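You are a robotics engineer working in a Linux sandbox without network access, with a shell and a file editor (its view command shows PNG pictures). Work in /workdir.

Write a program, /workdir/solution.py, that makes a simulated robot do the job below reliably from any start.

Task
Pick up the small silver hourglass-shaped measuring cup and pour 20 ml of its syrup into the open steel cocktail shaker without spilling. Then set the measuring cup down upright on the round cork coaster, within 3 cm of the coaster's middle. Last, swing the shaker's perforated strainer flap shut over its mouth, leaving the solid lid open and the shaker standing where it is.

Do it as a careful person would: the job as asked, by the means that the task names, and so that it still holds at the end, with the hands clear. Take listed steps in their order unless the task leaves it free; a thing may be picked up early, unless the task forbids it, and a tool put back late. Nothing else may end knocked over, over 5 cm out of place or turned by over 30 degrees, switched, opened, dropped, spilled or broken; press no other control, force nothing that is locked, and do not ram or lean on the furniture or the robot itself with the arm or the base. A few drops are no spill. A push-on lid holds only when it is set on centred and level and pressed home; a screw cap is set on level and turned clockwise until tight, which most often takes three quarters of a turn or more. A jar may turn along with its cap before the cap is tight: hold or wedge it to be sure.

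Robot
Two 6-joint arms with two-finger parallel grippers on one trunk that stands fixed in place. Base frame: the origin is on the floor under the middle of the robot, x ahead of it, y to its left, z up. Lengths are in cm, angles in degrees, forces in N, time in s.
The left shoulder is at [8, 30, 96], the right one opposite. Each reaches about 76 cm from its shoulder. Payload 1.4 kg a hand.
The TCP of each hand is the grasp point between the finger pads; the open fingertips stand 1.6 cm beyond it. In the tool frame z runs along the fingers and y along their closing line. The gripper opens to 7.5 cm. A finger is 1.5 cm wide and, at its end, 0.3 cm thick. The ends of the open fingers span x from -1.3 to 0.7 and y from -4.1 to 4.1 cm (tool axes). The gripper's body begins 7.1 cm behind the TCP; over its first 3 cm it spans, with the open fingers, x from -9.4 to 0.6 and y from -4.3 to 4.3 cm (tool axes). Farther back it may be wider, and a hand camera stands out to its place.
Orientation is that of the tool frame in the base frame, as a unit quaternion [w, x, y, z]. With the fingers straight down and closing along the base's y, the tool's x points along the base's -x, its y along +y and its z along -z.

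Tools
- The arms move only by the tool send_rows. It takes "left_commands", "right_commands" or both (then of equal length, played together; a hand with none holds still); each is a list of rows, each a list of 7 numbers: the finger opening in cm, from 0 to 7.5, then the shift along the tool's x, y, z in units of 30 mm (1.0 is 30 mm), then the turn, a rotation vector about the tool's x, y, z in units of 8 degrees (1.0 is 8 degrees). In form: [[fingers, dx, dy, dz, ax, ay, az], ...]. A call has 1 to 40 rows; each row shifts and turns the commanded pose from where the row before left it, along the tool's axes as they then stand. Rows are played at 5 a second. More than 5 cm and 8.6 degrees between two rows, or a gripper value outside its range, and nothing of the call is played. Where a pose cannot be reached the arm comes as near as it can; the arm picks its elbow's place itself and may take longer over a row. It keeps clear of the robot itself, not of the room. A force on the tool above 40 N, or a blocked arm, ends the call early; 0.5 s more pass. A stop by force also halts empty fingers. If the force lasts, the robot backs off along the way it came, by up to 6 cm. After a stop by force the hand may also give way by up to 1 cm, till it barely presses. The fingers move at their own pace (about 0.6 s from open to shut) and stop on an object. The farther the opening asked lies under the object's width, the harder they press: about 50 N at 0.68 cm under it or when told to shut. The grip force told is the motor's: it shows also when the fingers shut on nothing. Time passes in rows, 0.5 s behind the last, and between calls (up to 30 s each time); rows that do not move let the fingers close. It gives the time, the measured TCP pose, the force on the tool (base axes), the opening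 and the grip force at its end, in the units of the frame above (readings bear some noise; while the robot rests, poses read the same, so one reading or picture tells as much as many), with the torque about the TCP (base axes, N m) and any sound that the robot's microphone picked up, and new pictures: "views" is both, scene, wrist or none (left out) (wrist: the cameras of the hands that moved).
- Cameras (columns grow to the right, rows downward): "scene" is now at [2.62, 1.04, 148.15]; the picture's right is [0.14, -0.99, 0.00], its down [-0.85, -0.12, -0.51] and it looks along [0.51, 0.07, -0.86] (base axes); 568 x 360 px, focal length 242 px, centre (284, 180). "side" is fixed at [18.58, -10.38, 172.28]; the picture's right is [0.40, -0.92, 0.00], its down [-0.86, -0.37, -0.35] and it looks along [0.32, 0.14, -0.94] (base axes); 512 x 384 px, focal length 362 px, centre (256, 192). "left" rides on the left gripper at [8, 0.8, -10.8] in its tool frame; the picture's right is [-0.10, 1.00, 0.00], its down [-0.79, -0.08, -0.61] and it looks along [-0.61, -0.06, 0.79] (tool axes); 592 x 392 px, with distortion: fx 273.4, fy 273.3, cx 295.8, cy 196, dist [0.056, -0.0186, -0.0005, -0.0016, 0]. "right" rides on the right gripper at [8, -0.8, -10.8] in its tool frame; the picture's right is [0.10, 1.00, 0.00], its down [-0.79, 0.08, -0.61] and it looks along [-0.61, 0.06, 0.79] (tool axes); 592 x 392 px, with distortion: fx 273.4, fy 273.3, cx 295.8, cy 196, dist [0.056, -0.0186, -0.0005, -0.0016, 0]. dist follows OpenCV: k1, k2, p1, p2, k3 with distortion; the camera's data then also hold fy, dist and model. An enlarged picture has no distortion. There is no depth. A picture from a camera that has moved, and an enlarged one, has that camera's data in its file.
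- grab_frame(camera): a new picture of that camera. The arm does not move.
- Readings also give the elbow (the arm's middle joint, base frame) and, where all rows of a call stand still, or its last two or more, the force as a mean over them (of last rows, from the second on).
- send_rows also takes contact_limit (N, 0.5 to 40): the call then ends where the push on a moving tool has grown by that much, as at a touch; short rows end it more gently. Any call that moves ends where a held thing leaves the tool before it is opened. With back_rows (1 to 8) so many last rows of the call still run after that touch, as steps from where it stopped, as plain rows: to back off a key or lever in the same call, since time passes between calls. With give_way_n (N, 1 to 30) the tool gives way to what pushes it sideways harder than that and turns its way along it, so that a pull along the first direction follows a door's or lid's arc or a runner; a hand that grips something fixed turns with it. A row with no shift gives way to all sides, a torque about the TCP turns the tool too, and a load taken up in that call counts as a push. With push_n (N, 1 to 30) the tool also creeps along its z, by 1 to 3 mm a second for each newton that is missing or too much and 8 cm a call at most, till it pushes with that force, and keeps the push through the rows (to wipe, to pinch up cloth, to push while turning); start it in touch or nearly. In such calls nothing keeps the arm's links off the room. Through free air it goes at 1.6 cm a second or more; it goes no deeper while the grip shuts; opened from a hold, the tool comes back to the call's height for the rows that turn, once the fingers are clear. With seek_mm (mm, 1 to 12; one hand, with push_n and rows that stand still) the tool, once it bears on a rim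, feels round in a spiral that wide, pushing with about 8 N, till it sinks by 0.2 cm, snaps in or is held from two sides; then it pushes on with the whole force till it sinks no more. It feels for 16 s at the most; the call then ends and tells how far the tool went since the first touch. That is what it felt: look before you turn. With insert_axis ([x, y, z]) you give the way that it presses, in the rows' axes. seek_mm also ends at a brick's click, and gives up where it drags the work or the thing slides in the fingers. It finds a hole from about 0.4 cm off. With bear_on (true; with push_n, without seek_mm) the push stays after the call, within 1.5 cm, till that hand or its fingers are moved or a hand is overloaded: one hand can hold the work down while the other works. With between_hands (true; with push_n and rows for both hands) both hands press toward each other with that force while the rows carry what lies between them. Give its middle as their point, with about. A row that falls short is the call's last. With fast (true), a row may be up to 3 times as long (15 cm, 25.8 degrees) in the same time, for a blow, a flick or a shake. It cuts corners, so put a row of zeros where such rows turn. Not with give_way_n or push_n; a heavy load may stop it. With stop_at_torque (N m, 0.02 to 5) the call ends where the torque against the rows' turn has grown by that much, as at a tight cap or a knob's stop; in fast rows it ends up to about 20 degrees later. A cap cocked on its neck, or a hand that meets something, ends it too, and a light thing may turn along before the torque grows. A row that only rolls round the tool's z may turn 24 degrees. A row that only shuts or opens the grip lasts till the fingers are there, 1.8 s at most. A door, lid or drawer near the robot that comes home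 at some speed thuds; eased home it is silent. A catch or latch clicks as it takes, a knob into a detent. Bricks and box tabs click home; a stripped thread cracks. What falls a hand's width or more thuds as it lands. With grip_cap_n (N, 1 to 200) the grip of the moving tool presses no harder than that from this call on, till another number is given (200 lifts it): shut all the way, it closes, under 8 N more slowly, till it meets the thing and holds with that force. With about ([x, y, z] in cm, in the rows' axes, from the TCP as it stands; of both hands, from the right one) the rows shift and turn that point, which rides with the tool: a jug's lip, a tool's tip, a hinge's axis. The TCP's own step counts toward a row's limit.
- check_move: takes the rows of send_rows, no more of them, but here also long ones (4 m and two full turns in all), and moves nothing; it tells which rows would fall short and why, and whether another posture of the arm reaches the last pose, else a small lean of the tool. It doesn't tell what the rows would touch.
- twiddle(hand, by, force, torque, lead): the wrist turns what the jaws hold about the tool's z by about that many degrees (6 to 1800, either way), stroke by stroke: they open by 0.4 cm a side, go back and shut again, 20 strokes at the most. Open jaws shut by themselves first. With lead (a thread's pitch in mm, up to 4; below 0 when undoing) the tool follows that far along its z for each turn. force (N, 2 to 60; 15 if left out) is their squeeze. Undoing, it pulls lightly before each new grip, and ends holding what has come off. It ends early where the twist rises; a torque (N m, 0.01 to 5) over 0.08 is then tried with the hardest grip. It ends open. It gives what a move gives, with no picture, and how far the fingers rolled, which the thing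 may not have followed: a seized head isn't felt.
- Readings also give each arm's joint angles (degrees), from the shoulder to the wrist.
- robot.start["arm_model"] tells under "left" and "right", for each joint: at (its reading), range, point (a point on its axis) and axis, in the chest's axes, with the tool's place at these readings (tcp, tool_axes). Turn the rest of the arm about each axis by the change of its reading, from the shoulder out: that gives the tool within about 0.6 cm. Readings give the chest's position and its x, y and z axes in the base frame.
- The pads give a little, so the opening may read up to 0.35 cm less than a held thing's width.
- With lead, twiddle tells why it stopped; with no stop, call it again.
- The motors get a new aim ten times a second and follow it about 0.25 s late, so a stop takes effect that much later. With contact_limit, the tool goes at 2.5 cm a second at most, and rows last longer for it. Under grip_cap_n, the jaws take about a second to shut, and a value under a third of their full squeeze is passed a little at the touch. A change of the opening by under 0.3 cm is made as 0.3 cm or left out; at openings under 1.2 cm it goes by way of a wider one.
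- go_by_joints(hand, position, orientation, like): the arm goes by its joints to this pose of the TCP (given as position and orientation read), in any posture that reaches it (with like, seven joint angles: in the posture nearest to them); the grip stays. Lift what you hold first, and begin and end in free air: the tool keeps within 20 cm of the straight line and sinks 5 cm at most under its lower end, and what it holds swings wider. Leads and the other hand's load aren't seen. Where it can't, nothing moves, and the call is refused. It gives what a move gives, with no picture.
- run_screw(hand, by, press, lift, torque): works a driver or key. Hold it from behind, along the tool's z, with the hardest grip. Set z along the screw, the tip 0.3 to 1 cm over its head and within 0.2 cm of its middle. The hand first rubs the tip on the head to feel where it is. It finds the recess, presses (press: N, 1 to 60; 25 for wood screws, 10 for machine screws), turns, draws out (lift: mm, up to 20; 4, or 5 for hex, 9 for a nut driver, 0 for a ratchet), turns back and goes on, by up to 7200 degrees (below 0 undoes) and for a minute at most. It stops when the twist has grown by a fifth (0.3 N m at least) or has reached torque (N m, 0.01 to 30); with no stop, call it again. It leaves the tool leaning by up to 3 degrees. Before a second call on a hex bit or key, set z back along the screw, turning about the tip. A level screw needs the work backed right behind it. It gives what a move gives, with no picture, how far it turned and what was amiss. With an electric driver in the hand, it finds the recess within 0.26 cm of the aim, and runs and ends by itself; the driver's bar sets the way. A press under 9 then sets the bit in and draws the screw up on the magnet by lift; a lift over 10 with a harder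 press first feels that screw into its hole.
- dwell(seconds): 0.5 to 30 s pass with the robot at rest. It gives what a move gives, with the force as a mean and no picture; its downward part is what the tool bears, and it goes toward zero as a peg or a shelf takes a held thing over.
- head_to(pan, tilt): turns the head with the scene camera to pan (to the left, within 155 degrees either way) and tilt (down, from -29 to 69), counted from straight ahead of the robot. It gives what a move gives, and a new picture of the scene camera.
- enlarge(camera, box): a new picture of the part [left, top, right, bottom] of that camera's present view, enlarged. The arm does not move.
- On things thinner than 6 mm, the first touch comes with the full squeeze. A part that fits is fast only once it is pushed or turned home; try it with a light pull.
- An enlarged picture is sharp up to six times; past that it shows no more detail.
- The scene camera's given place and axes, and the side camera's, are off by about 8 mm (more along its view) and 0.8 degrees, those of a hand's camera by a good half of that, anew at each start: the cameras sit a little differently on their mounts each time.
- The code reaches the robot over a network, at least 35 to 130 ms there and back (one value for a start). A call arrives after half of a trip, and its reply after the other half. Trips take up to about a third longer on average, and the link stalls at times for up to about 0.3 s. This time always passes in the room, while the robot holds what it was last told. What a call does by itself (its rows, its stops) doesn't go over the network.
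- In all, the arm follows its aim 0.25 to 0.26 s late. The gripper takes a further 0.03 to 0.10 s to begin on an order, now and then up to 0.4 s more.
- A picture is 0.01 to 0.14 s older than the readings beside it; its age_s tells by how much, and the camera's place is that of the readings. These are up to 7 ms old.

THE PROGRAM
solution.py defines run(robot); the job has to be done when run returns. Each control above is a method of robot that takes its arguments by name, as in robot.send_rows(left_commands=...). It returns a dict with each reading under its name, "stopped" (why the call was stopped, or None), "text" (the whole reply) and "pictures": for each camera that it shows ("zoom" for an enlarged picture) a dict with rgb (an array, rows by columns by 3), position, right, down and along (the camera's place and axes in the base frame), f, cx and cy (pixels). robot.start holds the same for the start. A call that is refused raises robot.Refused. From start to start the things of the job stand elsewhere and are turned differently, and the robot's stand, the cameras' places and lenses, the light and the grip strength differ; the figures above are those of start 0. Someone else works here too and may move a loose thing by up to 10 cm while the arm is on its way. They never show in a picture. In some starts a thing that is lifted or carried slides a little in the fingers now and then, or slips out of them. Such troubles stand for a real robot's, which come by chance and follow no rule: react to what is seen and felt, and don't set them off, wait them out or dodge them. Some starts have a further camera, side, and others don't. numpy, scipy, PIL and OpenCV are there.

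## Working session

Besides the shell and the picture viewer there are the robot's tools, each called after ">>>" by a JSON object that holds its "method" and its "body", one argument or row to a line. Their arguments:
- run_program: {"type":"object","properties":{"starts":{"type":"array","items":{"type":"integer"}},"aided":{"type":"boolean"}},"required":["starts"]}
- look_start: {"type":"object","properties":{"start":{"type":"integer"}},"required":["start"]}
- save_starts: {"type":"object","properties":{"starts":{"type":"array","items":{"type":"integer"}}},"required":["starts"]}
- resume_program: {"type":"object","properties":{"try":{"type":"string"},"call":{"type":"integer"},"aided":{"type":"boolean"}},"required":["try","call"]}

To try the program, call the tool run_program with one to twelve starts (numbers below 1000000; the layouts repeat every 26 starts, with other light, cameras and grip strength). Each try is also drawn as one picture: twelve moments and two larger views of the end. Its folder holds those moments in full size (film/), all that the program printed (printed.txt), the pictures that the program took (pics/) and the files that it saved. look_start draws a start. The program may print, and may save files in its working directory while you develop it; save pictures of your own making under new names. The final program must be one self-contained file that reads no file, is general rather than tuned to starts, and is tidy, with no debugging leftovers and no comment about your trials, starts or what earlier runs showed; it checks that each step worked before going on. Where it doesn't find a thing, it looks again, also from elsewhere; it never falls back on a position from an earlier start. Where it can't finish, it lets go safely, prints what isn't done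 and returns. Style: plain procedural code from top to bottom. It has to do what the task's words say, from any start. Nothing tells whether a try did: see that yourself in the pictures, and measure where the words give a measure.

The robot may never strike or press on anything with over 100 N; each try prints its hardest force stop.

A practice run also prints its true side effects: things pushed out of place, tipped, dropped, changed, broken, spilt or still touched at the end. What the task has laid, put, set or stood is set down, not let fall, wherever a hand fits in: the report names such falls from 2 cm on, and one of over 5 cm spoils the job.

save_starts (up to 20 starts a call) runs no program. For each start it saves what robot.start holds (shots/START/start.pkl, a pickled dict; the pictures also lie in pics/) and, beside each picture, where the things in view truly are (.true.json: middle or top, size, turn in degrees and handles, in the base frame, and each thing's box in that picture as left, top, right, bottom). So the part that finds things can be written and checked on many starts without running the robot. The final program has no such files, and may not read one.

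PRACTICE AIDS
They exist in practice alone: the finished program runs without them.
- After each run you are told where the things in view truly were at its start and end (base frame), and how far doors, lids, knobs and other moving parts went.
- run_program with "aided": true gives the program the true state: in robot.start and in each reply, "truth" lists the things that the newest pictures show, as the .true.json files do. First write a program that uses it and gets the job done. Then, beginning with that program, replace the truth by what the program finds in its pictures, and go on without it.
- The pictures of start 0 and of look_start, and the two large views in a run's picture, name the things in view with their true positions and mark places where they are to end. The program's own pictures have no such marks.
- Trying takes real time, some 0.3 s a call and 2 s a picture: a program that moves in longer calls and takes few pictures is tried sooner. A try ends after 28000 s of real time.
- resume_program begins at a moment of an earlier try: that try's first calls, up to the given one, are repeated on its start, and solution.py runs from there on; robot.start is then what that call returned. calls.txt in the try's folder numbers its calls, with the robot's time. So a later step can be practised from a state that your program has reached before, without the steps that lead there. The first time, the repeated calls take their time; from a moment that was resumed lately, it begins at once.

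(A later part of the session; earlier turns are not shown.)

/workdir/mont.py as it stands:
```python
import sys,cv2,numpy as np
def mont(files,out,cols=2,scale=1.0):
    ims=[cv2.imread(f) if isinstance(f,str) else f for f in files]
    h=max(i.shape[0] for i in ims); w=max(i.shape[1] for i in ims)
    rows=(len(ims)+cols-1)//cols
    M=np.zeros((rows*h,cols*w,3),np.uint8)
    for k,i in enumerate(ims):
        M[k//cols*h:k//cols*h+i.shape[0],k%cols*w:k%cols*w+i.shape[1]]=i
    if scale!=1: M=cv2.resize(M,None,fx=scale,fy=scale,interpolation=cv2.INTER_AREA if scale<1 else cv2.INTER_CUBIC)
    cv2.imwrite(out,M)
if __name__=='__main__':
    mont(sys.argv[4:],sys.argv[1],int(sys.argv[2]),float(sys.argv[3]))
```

>>> {"method": "run_program", "body": {
  "starts": [3],
  "aided": true
}}

```text
start 3: the program ran to its end; ended at 85 s after 70 calls; force stops 0; side effects: none; picture: runs/008_start3/film.png
truly, at the start (base frame, cm): jigger middle [36.1, -0.4, 76.4], turned -168.0 degrees; left cocktail shaker middle [58.5, 4.3, 79.9], turned -135.0 degrees; coaster middle [59.1, -15.3, 72.3], turned 88.0 degrees; left cocktail shaker strainer middle [56.9, 0.6, 92.5], turned to 102.0 degrees (shut 0.0, open 104.0); shot glass middle [51.9, 23.6, 75.0], turned 45.0 degrees; glasswasher start button middle [50.9, -22.6, 64.1], slid to -0.0 (shut 0.0, open 0.2); left cocktail shaker lid middle [63.1, 6.0, 91.9], turned to 102.1 degrees (shut 0.0, open 104.0); glasswasher program dial middle [31.9, -4.9, 64.7], turned to 0.0 degrees (shut 0.0, open 240.0)
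truly, at the end (base frame, cm): jigger middle [35.7, 0.5, 76.4], turned -169.0 degrees; left cocktail shaker middle [58.5, 4.3, 79.9], turned -135.0 degrees; coaster middle [59.1, -15.3, 72.3], turned 88.0 degrees; left cocktail shaker strainer middle [56.9, 0.6, 92.5], turned to 102.1 degrees (shut 0.0, open 104.0); glasswasher program dial middle [31.9, -4.9, 64.7], turned to 0.0 degrees (shut 0.0, open 240.0); shot glass middle [51.9, 23.6, 75.0], turned 45.0 degrees; glasswasher start button middle [50.9, -22.6, 64.1], slid to -0.0 (shut 0.0, open 0.2); left cocktail shaker lid middle [63.2, 6.0, 91.9], turned to 102.7 degrees (shut 0.0, open 104.0)
truly, parts that move: left cocktail shaker strainer turns from 0 (shut) to 104 (open) degrees: 102 at the start, 102 to 102.1 on the way, 102.1 at the end; glasswasher start button slides from 0 (shut) to 2 (open) mm: -0 at the start, -0 to -0 on the way, -0 at the end; left cocktail shaker lid turns from 0 (shut) to 104 (open) degrees: 102.1 at the start, 102.1 to 102.7 on the way, 102.7 at the end; glasswasher program dial turns from 0 (shut) to 240 (open) degrees: 0 at the start, 0 to 0 on the way, 0 at the end; glasswasher power button slides from 0 (shut) to 2 (open) mm: -0 at the start, -0 to -0 on the way, -0 at the end; glasswasher door turns from 0 (shut) to 88 (open) degrees: -0 at the start, -0 to -0 on the way, -0 at the end; machine isolator switch turns from 0 (shut) to 90 (open) degrees: 90 at the start, 90 to 90 on the way, 90 at the end
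 99.2] err [-0.3   0.23 -0.1 ] [-0.5  0.5 -0. ] q [30.4, 29.6, 0.0, 80.0, 23.7, 118.0, -29.9] F [-5.8, 2.9, -2.0] w 2.24 31.8 None
None 
45 tilt read 44.5 55 [0.2  0.06 1.58]
go [56.8 11.6 99.7] err [-0.18  0.15 -0.05] [-0.6  0.8 -0.3] q [31.3, 31.2, 0.0, 77.1, 26.5, 121.2, -32.7] F [-4.8, 4.1, -2.1] w 2.22 31.7 None
None 
50 tilt read 49.4 60 [ 0.2  -0.06  1.67]
go [ 56.8  11.7 100.1] err [-0.18  0.16  0.01] [-0.6  0.6  0. ] q [32.2, 32.6, 0.0, 74.9, 28.2, 125.0, -35.4] F [-3.5, 2.8, -1.5] w 2.22 31.8 None
None 
55 tilt read 54.4 64 [ 0.3  -0.04  1.75]
go [ 56.8  11.8 100.6] err [-0.1   0.2  -0.06] [-0.8  0.5  0.1] q [33.1, 34.2, 0.0, 72.6, 29.9, 128.8, -38.1] F [-5.1, 4.9, -1.4] w 2.22 30.9 None
None 
60 tilt read 59.2 69 [0.3  0.11 1.72]
  jig [56.93 15.08 98.67] [  0.5 -49.4] 0.3 in tool [3.05 0.06 2.01] [-0.877  0.008 -0.48 ]
go [56.8  8.5 96.1] err [-0.29  0.03 -1.1 ] [1.2 1.6 0. ] q [22.8, 24.4, 0.0, 100.0, -3.4, 88.7, -2.2] F [5.9, -3.5, 0.7] w 2.22 31.2 None
go [35.5 -0.3 98.1] err [ 0.14 -0.04 -0.24] [ 0.6  0.4 -0.1] q [46.1, -4.2, 0.0, 128.2, -4.2, 91.1, -0.4] F [3.0, -1.1, -1.9] w 2.22 30.6 None
go [35.5 -0.3 79.1] err [-0.05 -0.06  0.08] [0.6 0.4 0.1] q [46.5, 30.4, 0.0, 144.3, -55.1, 91.5, -0.1] F [-1.5, 2.5, 3.5] w 2.22 30.9 None
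go [35.5 -0.3 78.6] err [-0.1  -0.01  0.06] [0.6 0.4 0.1] q [46.5, 31.6, 0.0, 144.3, -56.1, 91.6, -0.1] F [0.4, -0.1, 2.0] w 2.22 31.1 None
{'name': 'jigger', 'centre': [36.6, -0.8, 78.5], 'size': [4.4, 4.2, 8.8], 'yaw': -168.0, 'tilt': 17, 'foot_top_z': [73.4, 83.5]}
go [35.5 -0.3 78.1] err [-0.14  0.07  0.04] [0.7 0.5 0.1] q [46.5, 32.9, 0.0, 144.4, -57.3, 91.5, -0.1] F [-0.3, -0.4, 2.7] w 2.22 31.2 None
{'name': 'jigger', 'centre': [36.6, -0.7, 78.0], 'size': [4.4, 4.2, 8.8], 'yaw': -168.0, 'tilt': 17, 'foot_top_z': [72.9, 83.0]}
go [35.5 -0.3 77.6] err [-0.19  0.11  0.05] [0.9 0.6 0. ] q [46.5, 34.2, 0.0, 144.4, -58.6, 91.6, -0.1] F [-0.4, 0.5, 1.9] w 2.22 31.1 None
{'name': 'jigger', 'centre': [36.5, -0.7, 77.5], 'size': [4.4, 4.2, 8.8], 'yaw': -168.0, 'tilt': 17, 'foot_top_z': [72.4, 82.5]}
go [35.5 -0.3 77.6] err [-0.15  0.08  0.12] [0.6 0.4 0.1] q [46.5, 34.2, 0.0, 144.3, -58.8, 91.6, -0.1] F [-0.1, 0.2, 2.3] w 7.46 0.0 None
go [29.9  5.4 80.6] err [-0.1   0.03 -0.33] [ 0.7  0.7 -0.2] q [46.7, 19.5, 0.0, 163.3, -62.9, 91.6, 0.0] F [1.4, -2.7, -6.5] w 7.46 0.0 None
go [30. 30. 95.] err [ -0.48 -17.72 -10.61] [-10.8 -27.8 -32.1] q [37.0, -11.0, 0.0, 162.2, -20.6, 91.1, 4.1] F [0.6, -2.8, -4.1] w 7.46 0.1 None
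```

```bash
cd /workdir; head -42 runs/008_start3/printed.txt | grep -v None\ $ | cut -c1-175; ls runs/008_start3/pics/*zoom.png | xargs -n1 basename | tr '\n' ' '; python3 mont.py v/a.png 3 .8 runs/008_start3/fit0[3-8].png
```

```text
mount [-0.95 -0.06  1.92] 0.8148357467966274
go [30.5  5.3 90. ] err [ 0.08  0.19 -0.08] [0.1 0.9 0.3] q [44.6, -3.9, 0.0, 133.6, 11.0, 89.3, 0.1] F [2.0, -2.8, -0.8] w 7.5 0.1 None
go [31.2  4.6 81.6] err [0.16 0.03 0.35] [-0.2 -0.1 -0.1] q [44.9, 15.1, 0.0, 159.5, -54.9, 89.6, -0.2] F [0.1, 0.4, 3.3] w 7.5 0.0 None
go [31.2  4.6 79.1] err [0.07 0.19 0.15] [-0.1 -0.   0. ] q [44.8, 24.9, 0.0, 159.9, -64.8, 89.6, -0.2] F [0.3, -1.2, 2.2] w 7.5 0.1 None
  jig [35.67 -1.05 72.78] [0.2 1.4] 0.71 in tool [ 2.   -0.94  9.5 ] [-0.859  0.018 -0.511]
go [35.5 -0.7 77.9] err [0.13 0.07 0.36] [-0.2 -0.6 -0.3] q [45.9, 34.1, 0.0, 144.0, -59.5, 89.9, 0.8] F [-0.8, 2.3, 2.7] w 7.5 0.1 None
  jig [35.55 -1.05 72.66] [0.5 1.7] 0.73 in tool [ 4.78 -0.25  2.91] [-0.87   0.013 -0.493]
go [35.2 -0.8 76.9] err [-0.04  0.28  0.08] [ 0.5  0.2 -0.3] q [46.0, 36.6, 0.0, 144.0, -61.1, 89.8, 1.4] F [-0.1, 1.9, 3.6] w 7.5 0.0 None
  jig [35.51 -1.08 72.65] [0.8 2. ] 0.72 in tool [ 3.45 -0.09  2.68] [-0.862  0.01  -0.506]
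go [35.2 -0.8 76.9] err [0.   0.09 0.11] [0.2 0.1 0.1] q [46.3, 36.8, 0.0, 143.7, -61.2, 90.2, 1.8] F [-1.9, 1.6, 2.3] w 2.26 26.9 stopped in row 1 (left hand): the held thing
  jig [35.54 -1.01 73.25] [1.8 1.3] 0.47 in tool [3.05 0.07 2.21] [-0.875  0.013 -0.485]
{'name': 'jigger', 'centre': [36.6, -1.0, 76.8], 'size': [4.4, 4.2, 8.8], 'yaw': -168.0, 'tilt': 16, 'foot_top_z': [71.7, 81.8]}
go [35.2 -0.8 96.9] err [-0.23  0.44 -1.01] [ 1.6  1.4 -0.2] q [46.1, -2.9, 0.0, 130.7, -6.6, 89.9, 1.6] F [0.5, 0.7, -3.1] w 2.26 26.2 None
  jig [35.03 -0.41 92.15] [ 4.6 -0.9] 0.39 in tool [3.16 0.05 1.98] [-0.887  0.022 -0.46 ]
{'name': 'jigger', 'centre': [36.1, -0.9, 95.5], 'size': [4.4, 4.2, 8.8], 'yaw': -168.0, 'tilt': 18, 'foot_top_z': [90.4, 100.6]}
go [56.9  8.6 93.7] err [-0.69 -0.17 -0.26] [ 0.4  0.8 -0.3] q [22.7, 25.0, 0.0, 103.8, -8.8, 88.1, -1.9] F [-6.1, 1.7, -1.5] w 2.26 25.7 None
0 tilt read 0.9 17 [-0.1  -0.67 -1.1 ]
go [57.  10.2 95.3] err [-0.46  0.23 -0.92] [ 0.5  1.4 -0. ] q [23.0, 24.9, 0.0, 98.6, 0.8, 93.4, -9.5] F [-2.5, 2.2, -4.8] w 2.26 26.4 None
10 tilt read 10.6 24 [ 0.3   0.7  -0.74]
go [56.7  9.5 96.1] err [-0.48  0.39 -1.47] [ 1.   1.6 -0.1] q [23.9, 24.8, 0.0, 97.8, 2.2, 94.2, -9.4] F [2.0, 0.7, -2.7] w 2.26 25.6 None
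10 tilt read 11.1 25 [-0.    0.1  -0.54]
go [56.8 10.1 97.2] err [-0.28  0.36 -0.32] [0.1 1.  0. ] q [25.6, 24.9, 0.0, 91.3, 10.9, 100.6, -15.4] F [-5.4, 4.3, -2.2] w 2.26 25.8 None
20 tilt read 20.2 32 [0.2  0.06 1.29]
go [56.8 10.4 97.6] err [-0.34  0.28 -0.16] [-0.1  0.8  0.3] q [26.7, 25.5, 0.0, 89.0, 14.0, 104.1, -18.1] F [-8.3, 4.1, -2.1] w 2.26 25.5 None
25 tilt read 24.9 36 [ 0.1  -0.02  1.47]
go [56.8 10.7 97.9] err [-0.3   0.34 -0.08] [-0.   0.7  0.1] q [27.5, 26.4, 0.0, 86.7, 16.8, 107.5, -21.4] F [-6.3, 4.2, -2.5] w 2.24 31.8 None
30 tilt read 30.0 41 [0.2  0.02 1.53]
go [56.8 11.  98.3] err [-0.21  0.24 -0.16] [-0.2  0.4  0.2] q [28.5, 27.6, 0.0, 84.3, 19.1, 111.0, -24.2] F [-4.3, 3.3, -2.5] w 2.24 31.9 None
35 tilt read 34.8 46 [0.2  0.   1.46]
go [56.8 11.2 98.8] err [-0.17  0.21 -0.1 ] [-0.4  0.7  0.1] q [29.4, 28.8, 0.0, 81.6, 22.1, 114.3, -27.0] F [-4.7, 3.1, -1.5] w 2.24 31.8 None
None , 96.01]
chest axes: [[1.0, 0.0, 0.0], [0.0, 1.0, 0.0], [0.0, 0.0, 1.0]]
head pan, tilt: [4.9, 52.1]
40 tilt read 39.6 50 [0.2  0.01 1.58]
go [56.8 11.4 99.2] err [-0.3   0.23 -0.1 ] [-0.5  0.5 -0. ] q [30.4, 29.6, 0.0, 80.0, 23.7, 118.0, -29.9] F [-5.8, 2.9, -2.0] w 2.24 31.8 None
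45 tilt read 44.5 55 [0.2  0.06 1.58]
go [56.8 11.6 99.7] err [-0.18  0.15 -0.05] [-0.6  0.8 -0.3] q [31.3, 31.2, 0.0, 77.1, 26.5, 121.2, -32.7] F [-4.8, 4.1, -2.1] w 2.22 31.7 None
002_zoom.png 003_zoom.png 007_zoom.png 010_zoom.png 012_zoom.png 014_zoom.png 017_zoom.png 019_zoom.png 022_zoom.png 024_zoom.png 026_zoom.png 027_zoom.png 031_zoom.png 032_zoom.png 036_zoom.png 037_zoom.png 041_zoom.png 042_zoom.png 046_zoom.png 047_zoom.png 051_zoom.png 052_zoom.png 055_zoom.png 057_zoom.png 060_zoom.png 061_zoom.png 065_zoom.png 066_zoom.png 069_zoom.png 081_zoom.png 082_zoom.png 083_zoom.png 
```

View /workdir/v/a.png

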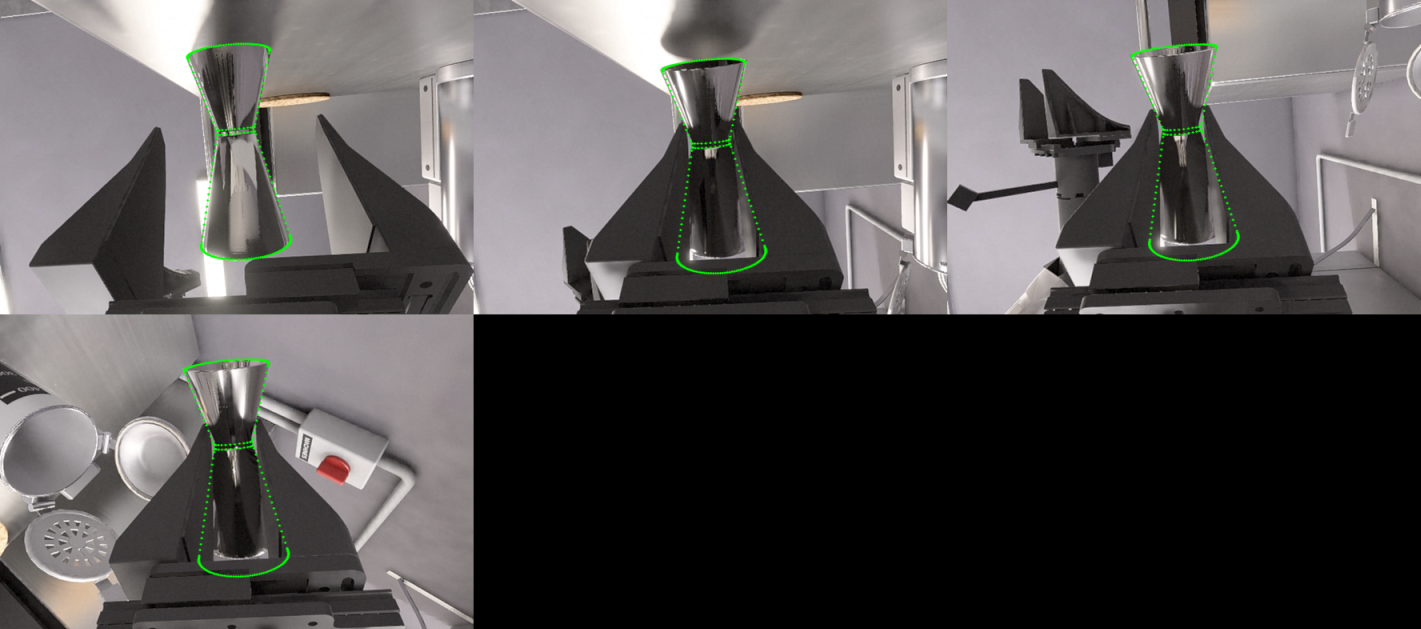

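```bash
cd /workdir/runs/008_start3/pics; python3 - <<'E'
import sys; sys.path.insert(0,'/workdir')
import cv2,numpy as np
from mont import mont
def g(n,e=.7): return (255*(cv2.imread(f'{n:03d}_zoom.png')/255.)**e).astype(np.uint8)
mont([g(n)[:,110:450] for n in(26,31,36,41,51,65)]+[g(n)[:,80:420] for n in(27,32,37,42,52,66)],'/workdir/v/a.png',6,.95)
mont([g(n,.6)[:,110:450] for n in(2,81,3,82,83)],'/workdir/v/b.png',5,1.1)
E
```

```text
(no output)
```

View /workdir/v/a.png

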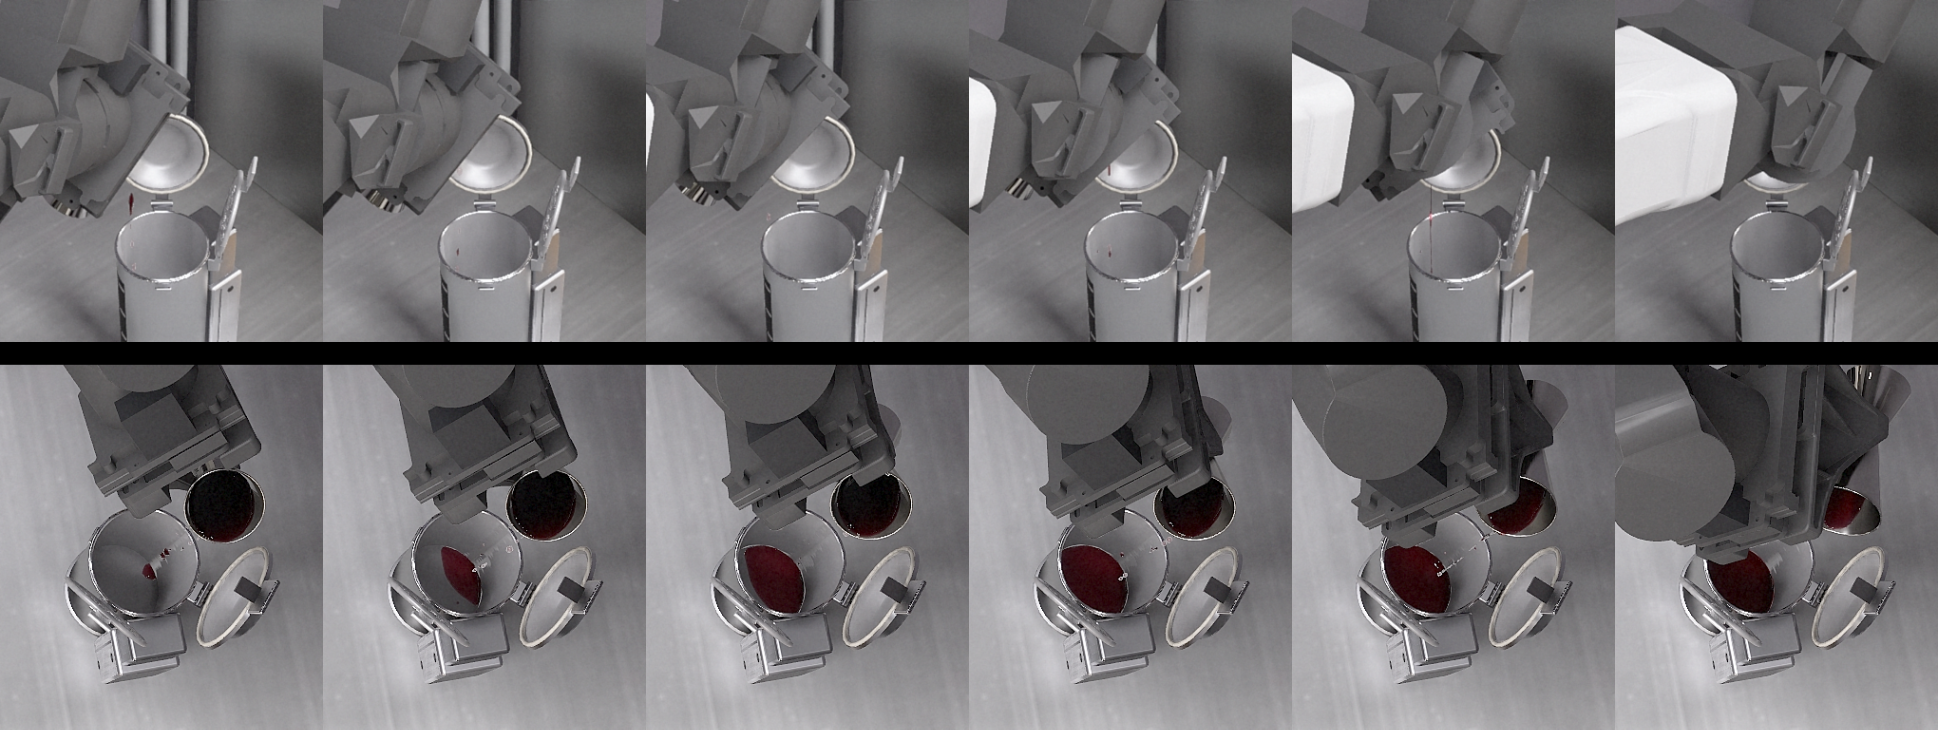

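View /workdir/v/b.png

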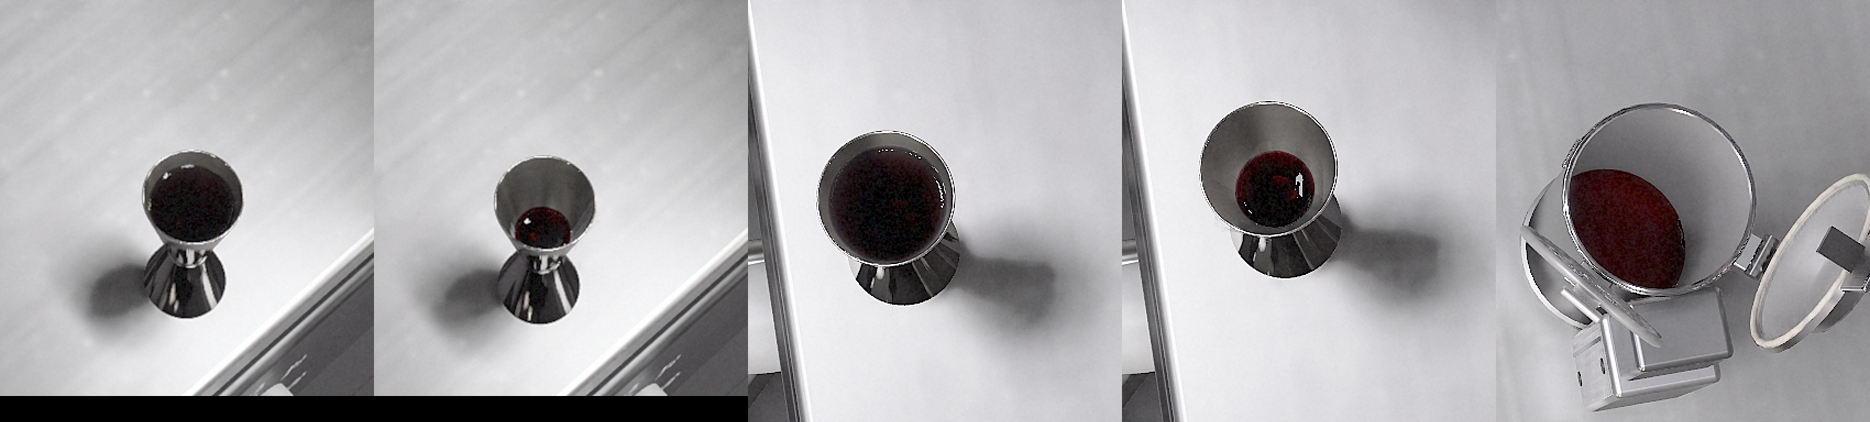

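```bash
cd /workdir && ls && cat lib0.py && cat vis.py && cat exp_common.py
```

```text
exp_common.py
lib0.py
mont.py
pics
runs
shots
solution.py
start0
t1.py
t2.py
t3.py
t4.py
t5.py
t6.py
t7.py
t8.py
tab.py
v
vis.py
import numpy as np, json, pickle, cv2
from scipy.spatial.transform import Rotation as Rot
def proj(p,X):
    d=np.array(X)-p['position']
    return np.stack([p['cx']+p['f']*(d@p['right'])/(d@p['along']),p['cy']+p['f']*(d@p['down'])/(d@p['along'])],-1)
def pose(r,h):
    q=r[h+'_orientation']
    return np.array(r[h+'_position'],float),Rot.from_quat([q[1],q[2],q[3],q[0]]).as_matrix()
def rv(v): return Rot.from_rotvec(np.radians(v)).as_matrix()
def tool(yaw,pitch):
    y,p=np.radians([yaw,pitch])
    z=np.array([np.cos(y)*np.cos(p),np.sin(y)*np.cos(p),-np.sin(p)]); Y=np.array([-np.sin(y),np.cos(y),0])
    return np.stack([np.cross(Y,z),Y,z],1)
def rows_to(p0,R0,p1,R1,g,step=3.0,turn=7.0):
    w=Rot.from_matrix(R0.T@R1).as_rotvec(degrees=True)
    n=int(max(1,np.ceil(np.linalg.norm(p1-p0)/step),np.ceil(np.linalg.norm(w)/turn)))
    rows=[];R=R0
    for i in range(n):
        rows.append([g,*(R.T@(p1-p0)/n/3),*(w/n/8)]); R=R@rv(w/n)
    return [[float(x) for x in r] for r in rows]
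class Arm:
    def __init__(s,robot,h):
        s.robot=robot;s.h=h;s.p,s.R=pose(robot.start,h);s.g=7.5;s.r=robot.start
    def go(s,p,R,g=None,step=3.,turn=7.,still=0,**kw):
        if g is not None: s.g=g
        p=np.array(p,float)
        rows=rows_to(s.p,s.R,p,R,s.g,step,turn)+[[s.g,0,0,0,0,0,0]]*still
        while rows:
            k=dict(kw)
            if len(rows)>40: k.pop('views',None)
            s.r=s.robot.send_rows(**{s.h+'_commands':rows[:40]},**k); rows=rows[40:]
        s.p,s.R=p,R
        mp,mR=pose(s.r,s.h)
        print('go',np.round(p,1),'err',np.round(mp-p,2),np.round(Rot.from_matrix(mR@R.T).as_rotvec(degrees=True),1),'q',s.r[s.h+'_joint angles'],'F',s.r[s.h+'_contact_force'],'w',s.r[s.h+'_gripper_width'],s.r[s.h+'_finger_force'],s.r['stopped'])
        return s.r
def zoom(robot,cam,p,X,h):
    c=proj(p,X)
    return robot.enlarge(camera=cam,box=[int(c[0]-h),int(c[1]-h),int(c[0]+h),int(c[1]+h)])['pictures']['zoom']
import numpy as np, cv2
from scipy.spatial.transform import Rotation as Rot
from scipy.ndimage import map_coordinates
UP=np.array([0,0,1.])
def unit(v): return v/np.linalg.norm(v,axis=-1,keepdims=True)
def rv(v): return Rot.from_rotvec(np.radians(v)).as_matrix()
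def project(pic,X):
    d=np.asarray(X)-pic['position']
    z=np.maximum(d@pic['along'],1e-3)
    x,y=d@pic['right']/z,d@pic['down']/z
    if 'dist' in pic:
        r2=np.minimum(x*x+y*y,2.5); k=1+pic['dist'][0]*r2+pic['dist'][1]*r2*r2
        x,y=x*k,y*k
    return np.stack([pic['cx']+pic['f']*x,pic['cy']+pic['f']*y],-1)
def gray(pic):
    return np.sqrt(pic['rgb'].astype(np.float32).mean(2)+6)
def gradient(pic,sigma=0.9):
    key=('grad',sigma)
    if key not in pic:
        g=cv2.GaussianBlur(gray(pic),(0,0),sigma)
        gx,gy=cv2.Sobel(g,cv2.CV_32F,1,0)/8,cv2.Sobel(g,cv2.CV_32F,0,1)/8
        n=max(np.median(np.hypot(gx,gy)),0.02)
        pic[key]=gx/n,gy/n
    return pic[key]
def edge_field(pic,spread):
    key=('field',spread)
    if key not in pic:
        gx,gy=gradient(pic)
        m=gx*gx+gy*gy+25
        c,s=(cv2.GaussianBlur(a/m,(0,0),spread) for a in (gx*gx-gy*gy,2*gx*gy))
        k=1/(np.hypot(c,s)+0.6/spread**0.5)
        pic[key]=np.pad(np.stack([c*k,s*k],-1),((1,1),(1,1),(0,0)))
    return pic[key]
def normals(pic,P,T):
    t=unit(project(pic,P+0.01*T)-project(pic,P)+1e-12)
    return np.stack([-t[...,1],t[...,0]],-1)
def edge_scores(pic,P,T,shifts,spread):
    F=edge_field(pic,spread)
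    n=normals(pic,P+shifts.mean(0),T)
    w=np.stack([n[:,0]**2-n[:,1]**2,2*n[:,0]*n[:,1]],-1).astype(np.float32)
    u=np.rint(project(pic,P[None]+shifts[:,None])).astype(int)+1
    f=F[np.clip(u[...,1],0,F.shape[0]-1),np.clip(u[...,0],0,F.shape[1]-1)]
    return np.einsum('hpk,pk->h',f,w)/len(P)
def ring(centre,r,step,a=np.array([1.,0,0]),b=np.array([0,1.,0])):
    t=np.linspace(0,2*np.pi,max(8,int(2*np.pi*r/step)),endpoint=False)[:,None]
    return centre+r*(np.cos(t)*a+np.sin(t)*b),-np.sin(t)*a+np.cos(t)*b
def line(a,b,step):
    a,b=np.array(a,float),np.array(b,float)
    n=max(2,int(np.linalg.norm(b-a)/step))
    return a+(np.arange(n)[:,None]+.5)/n*(b-a),np.tile(unit(b-a),(n,1))
def cone_sides(z0,r0,z1,r1,eye,step):
    k=(r1-r0)/(z1-z0); c=(r0+k*(eye[2]-z0))/np.hypot(*eye[:2])
    if abs(c)>=1: return []
    out=[]
    for s in(-1,1):
        a=np.arctan2(eye[1],eye[0])+s*np.arccos(c); d=np.array([np.cos(a),np.sin(a),0])
        out.append(line(r0*d+z0*UP,r1*d+z1*UP,step))
    return out
def visible(parts,eye,solid,far):
    P,T=(np.vstack(x) for x in zip(*parts))
    Q=P[:,None]+unit(eye-P)[:,None]*np.arange(0.15,far,0.15)[:,None]
    k=~solid(Q).any(1)
    return P[k],T[k]
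JZ=[0,3.35,3.55,8.8];JR=[1.86,0.885,0.885,2.17]
def jigger_edges(eye):
    parts=[ring(JZ[i]*UP,JR[i],s) for i,s in enumerate((.1,.2,.2,.1))]
    parts+=cone_sides(JZ[0],JR[0],JZ[1],JR[1],eye,.25)+cone_sides(JZ[2],JR[2],JZ[3],JR[3],eye,.3)
    return visible(parts,eye,lambda Q:np.hypot(Q[...,0],Q[...,1])<np.interp(Q[...,2],JZ,JR,left=0,right=0)-0.01,9)
def placed(model,pic,p,R,**kw):
    P,T=model((pic['position']-p)@R,**kw)
    return P@R.T+p,T@R.T
def refine(pic,model,p,R,sig_p,sig_r,reaches=(6,4,3,2,2),hidden=None,pivot=4.4):
    gx,gy=gradient(pic)
    prior=1/np.maximum(np.r_[sig_p,sig_r],1e-4); total=np.zeros(6)
    H,W=gx.shape
    for reach in reaches:
        P,T=placed(model,pic,p,R)
        u=project(pic,P); k=(u>2).all(1)&(u<[W-3,H-3]).all(1)
        if hidden is not None: k&=~hidden(P)
        P,T,u=P[k],T[k],u[k]
        if len(P)<12: return p,R,0.
        n=normals(pic,P,T); t=np.arange(-reach,reach+.01,.25)
        q=u[:,None]+n[:,None]*t[:,None]
        sx,sy=(map_coordinates(g,[q[...,1],q[...,0]],order=1,mode='nearest') for g in(gx,gy))
        e=np.maximum(np.abs(sx*n[:,:1]+sy*n[:,1:])-np.abs(sx*n[:,1:]-sy*n[:,:1]),0)
        peak=np.zeros_like(e); peak[:,1:-1]=e[:,1:-1]*((e[:,1:-1]>=e[:,:-2])&(e[:,1:-1]>e[:,2:]))
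        s=peak/(peak+4)*np.exp(-.5*(t/reach*1.3)**2)
        j=s.argmax(1); d=t[j]; w=(lambda x:x*x/(x*x+9))(peak[np.arange(len(j)),j])
        c=p+R[:,2]*pivot
        moves=[np.tile(a,(len(P),1)) for a in np.eye(3)]+[np.radians(np.cross(a,P-c)) for a in np.eye(3)]
        Jm=np.stack([((project(pic,P+1e-3*m)-u)*n).sum(1)/1e-3 for m in moves],1)
        x=np.zeros(6)
        for _ in range(5):
            k=w/(1+((d-Jm@x)/(.35*reach))**2)**2*0.15
            x=np.linalg.solve(Jm.T@(Jm*k[:,None])+np.diag(prior**2),Jm.T@(k*d)-prior**2*total)
        total+=x; R=rv(x[3:])@R; p=c+x[:3]-R[:,2]*pivot
    return p,R,float(np.mean(w*(np.abs(d-Jm@x)<1.2)))
def grid(*axes): return np.stack(np.meshgrid(*axes,indexing='ij'),-1).reshape(-1,len(axes))
def draw(pic,sets,scale=2,gamma=.7):
    im=cv2.resize((255*(pic['rgb'][:,:,::-1]/255.)**gamma).astype(np.uint8),None,fx=scale,fy=scale,interpolation=cv2.INTER_CUBIC)
    for P,c in sets:
        for u in (project(pic,P)+.5)*scale-.5:
            if abs(u).max()<1e4: cv2.circle(im,(int(u[0]*16),int(u[1]*16)),14,c,-1,cv2.LINE_AA,4)
    return im
def load(f):
    import json
    d={k:(np.array(v) if isinstance(v,list) else v) for k,v in json.load(open(f[:-4]+'.json')).items()}
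    d['rgb']=cv2.imread(f)[:,:,::-1].copy(); return d
def best_few(scores,places,apart,n):
    out=[]; scores=scores.copy()
    for _ in range(n):
        k=scores.argmax(); out.append(k)
        scores[np.linalg.norm(places-places[k],axis=1)<apart]=-9
    return out
def locate(pic,model,p,R,across,deep,sig_r,size=9.,tries=6,**kw):
    c=p+R[:,2]*kw.get('pivot',4.4)
    ray=unit(c-pic['position']); dist=np.linalg.norm(c-pic['position']); px=dist/pic['f']
    a=unit(np.cross(pic['down'],ray)); basis=np.array([a,np.cross(ray,a),ray])
    P,T=placed(model,pic,p,R)
    if kw.get('hidden'): k=~kw['hidden'](P); P,T=P[k],T[k]
    span=lambda r,s:np.arange(-int(r/s),int(r/s)+1)*s
    G=grid(span(across,3*px),span(across,3*px),span(deep,7*px*dist/size))
    S=G@basis
    sc=np.concatenate([edge_scores(pic,P[::2],T[::2],s,2.5) for s in np.array_split(S,len(S)//4000+1)])
    fits=[refine(pic,model,p+S[k],R,[1,1,1],sig_r,**kw) for k in best_few(sc,G*[1,1,size/dist/2],7*px,tries)]
    return max(fits,key=lambda f:f[2])
FINGER_EDGES=np.array([[0.84,-3.97,0.78,0.82,-4.37,-1.37],[0.85,-4.44,-1.67,0.86,-6.0,-5.42],[0.93,-5.88,-6.37,0.91,-4.28,-6.35],[0.75,-3.66,0.27,0.84,-3.99,-5.72],[-1.99,-3.87,0.23,-5.23,-3.93,-4.24],[0.56,-6.01,-6.41,-1.24,-6.02,-6.4],[0.11,-2.99,-7.17,0.1,-0.29,-7.15],[0.85,3.95,0.78,0.81,4.38,-1.37],[0.83,4.47,-1.65,0.8,6.04,-5.4],[0.81,0.78,-6.51,0.81,4.07,-6.49],[0.77,3.64,0.27,0.84,3.99,-5.72],[-2.19,3.83,0.12,-4.31,3.91,-2.86]])
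def moved(pic,p,R):
    d={k:v for k,v in pic.items()}
    d['position']=R@pic['position']+p
    for k in('right','down','along'): d[k]=R@pic[k]
    return d
def mount(pic,p,R,side):
    pic=moved(pic,-R.T@p,R.T)
    E=tuple(np.vstack(x)*[1,side,1] for x in zip(*[line(s[:3],s[3:],.15) for s in FINGER_EDGES]))
    return locate(pic,lambda eye:E,np.zeros(3),np.eye(3),1.4,2.0,[.3]*3,size=20,pivot=-2)
def truth(r,name):
    for t in r.get('truth',[]):
        if t['name']==name: return t
def wrist(A,X,half):
    c=project(A.pic0,(X-A.mp())@A.mR())
    c=np.clip(c,[half*1.5,half],[592-half*1.5,392-half])
    z=A.robot.enlarge(camera=A.h,box=[int(c[0]-half*1.5),int(c[1]-half),int(c[0]+half*1.5),int(c[1]+half)])
    A.last=z
    z=z['pictures']['zoom']
    p,R=pose(A.r,A.h)
    z=moved(z,-R.T@p,R.T); z=moved(z,-A.m[1].T@A.m[0],A.m[1].T)
    return moved(z,p,R)
def setup(robot,h):
    A=Arm(robot,h); A.mp=lambda:pose(A.r,h)[0]; A.mR=lambda:pose(A.r,h)[1]
    A.m=mount(robot.start['pictures'][h],A.p,A.R,1 if h=='left' else -1); print('mount',A.m[0].round(2),A.m[2])
    A.pic0=moved(robot.start['pictures'][h],-A.R.T@A.p,A.R.T)
    return A
def see_jigger(A,p,R,across=2.2,deep=2.2):
    z=wrist(A,p+4.4*R[:,2],135)
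    p2,R2,q=locate(z,jigger_edges,p,R,across,deep,[3,3,.01])
    A.n=getattr(A,'n',0)+1
    cv2.imwrite(f'fit{A.n:02d}.png',draw(z,[(placed(jigger_edges,z,p2,R2)[0],(0,255,0))],1))
    print('  jig',p2.round(2),np.degrees(R2[:2,2]).round(1),round(q,2),'in tool',((p2-A.mp())@A.mR()).round(2),(R2[:,2]@A.mR()).round(3))
    return p2,R2
def align(a):
    v=np.cross(UP,a); return Rot.from_rotvec(v/max(np.linalg.norm(v),1e-9)*np.arccos(np.clip(a[2],-1,1))).as_matrix()
def grasp(A,J,yaw,th,h,fw,force=15):
    R=tool(yaw,th); d=tool(yaw,0)[:,2]
    p,Q=J,np.eye(3)
    A.go(J-7*d+[0,0,h+5],R,g=7.5)
    A.go(J-7*d+[0,0,h+2.5],R,still=1)
    for back,up in((0,0.5),(0,0)):
        p,Q=see_jigger(A,p,Q)
        Q=align(Q[:,2])
        A.go(p+Q@((fw-back)*d+[0,0,h+up])+(A.p-A.mp())*(up==0),Q@R,step=1.5,still=1)
    p,Q=see_jigger(A,p,Q,.6,.8)
    r=A.go(A.p,A.R,g=0,still=6,grip_cap_n=force)
    p,Q=see_jigger(A,p,Q,.6,.8); print(truth(A.last,'jigger'))
    return p,Q

def dirn(a): return np.array([np.cos(np.radians(a)),np.sin(np.radians(a)),0])
def pour_frame(L,al,psi,beta):
    F=rv(al*dirn(psi+90))@rv([0,0,psi-beta])
    return L-F@(2.17*dirn(beta)+8.8*UP),F
def hand_for(p,F,pj,Fj):
    R=F@Fj.T; return p-R@pj,R
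def inhand(A,p,Q):
    a=Q[:,2]@A.mR(); y=np.array([0,1.,0]); f=unit(np.cross(y,a))
    return (p-A.mp())@A.mR(),np.stack([f,np.cross(a,f),a],1)
def shaker(r):
    t=truth(r,'left cocktail shaker'); return np.array(t['centre'])*[1,1,0]-1.55*dirn(t['yaw']+90)+87.8*UP,t['yaw']+40
def zoom(robot,cam,p,X,h):
    c=np.clip(project(p,X),h,np.array(p['rgb'].shape[1::-1])-h)
    return robot.enlarge(camera=cam,box=[int(c[0]-h),int(c[1]-h),int(c[0]+h),int(c[1]+h)])
```

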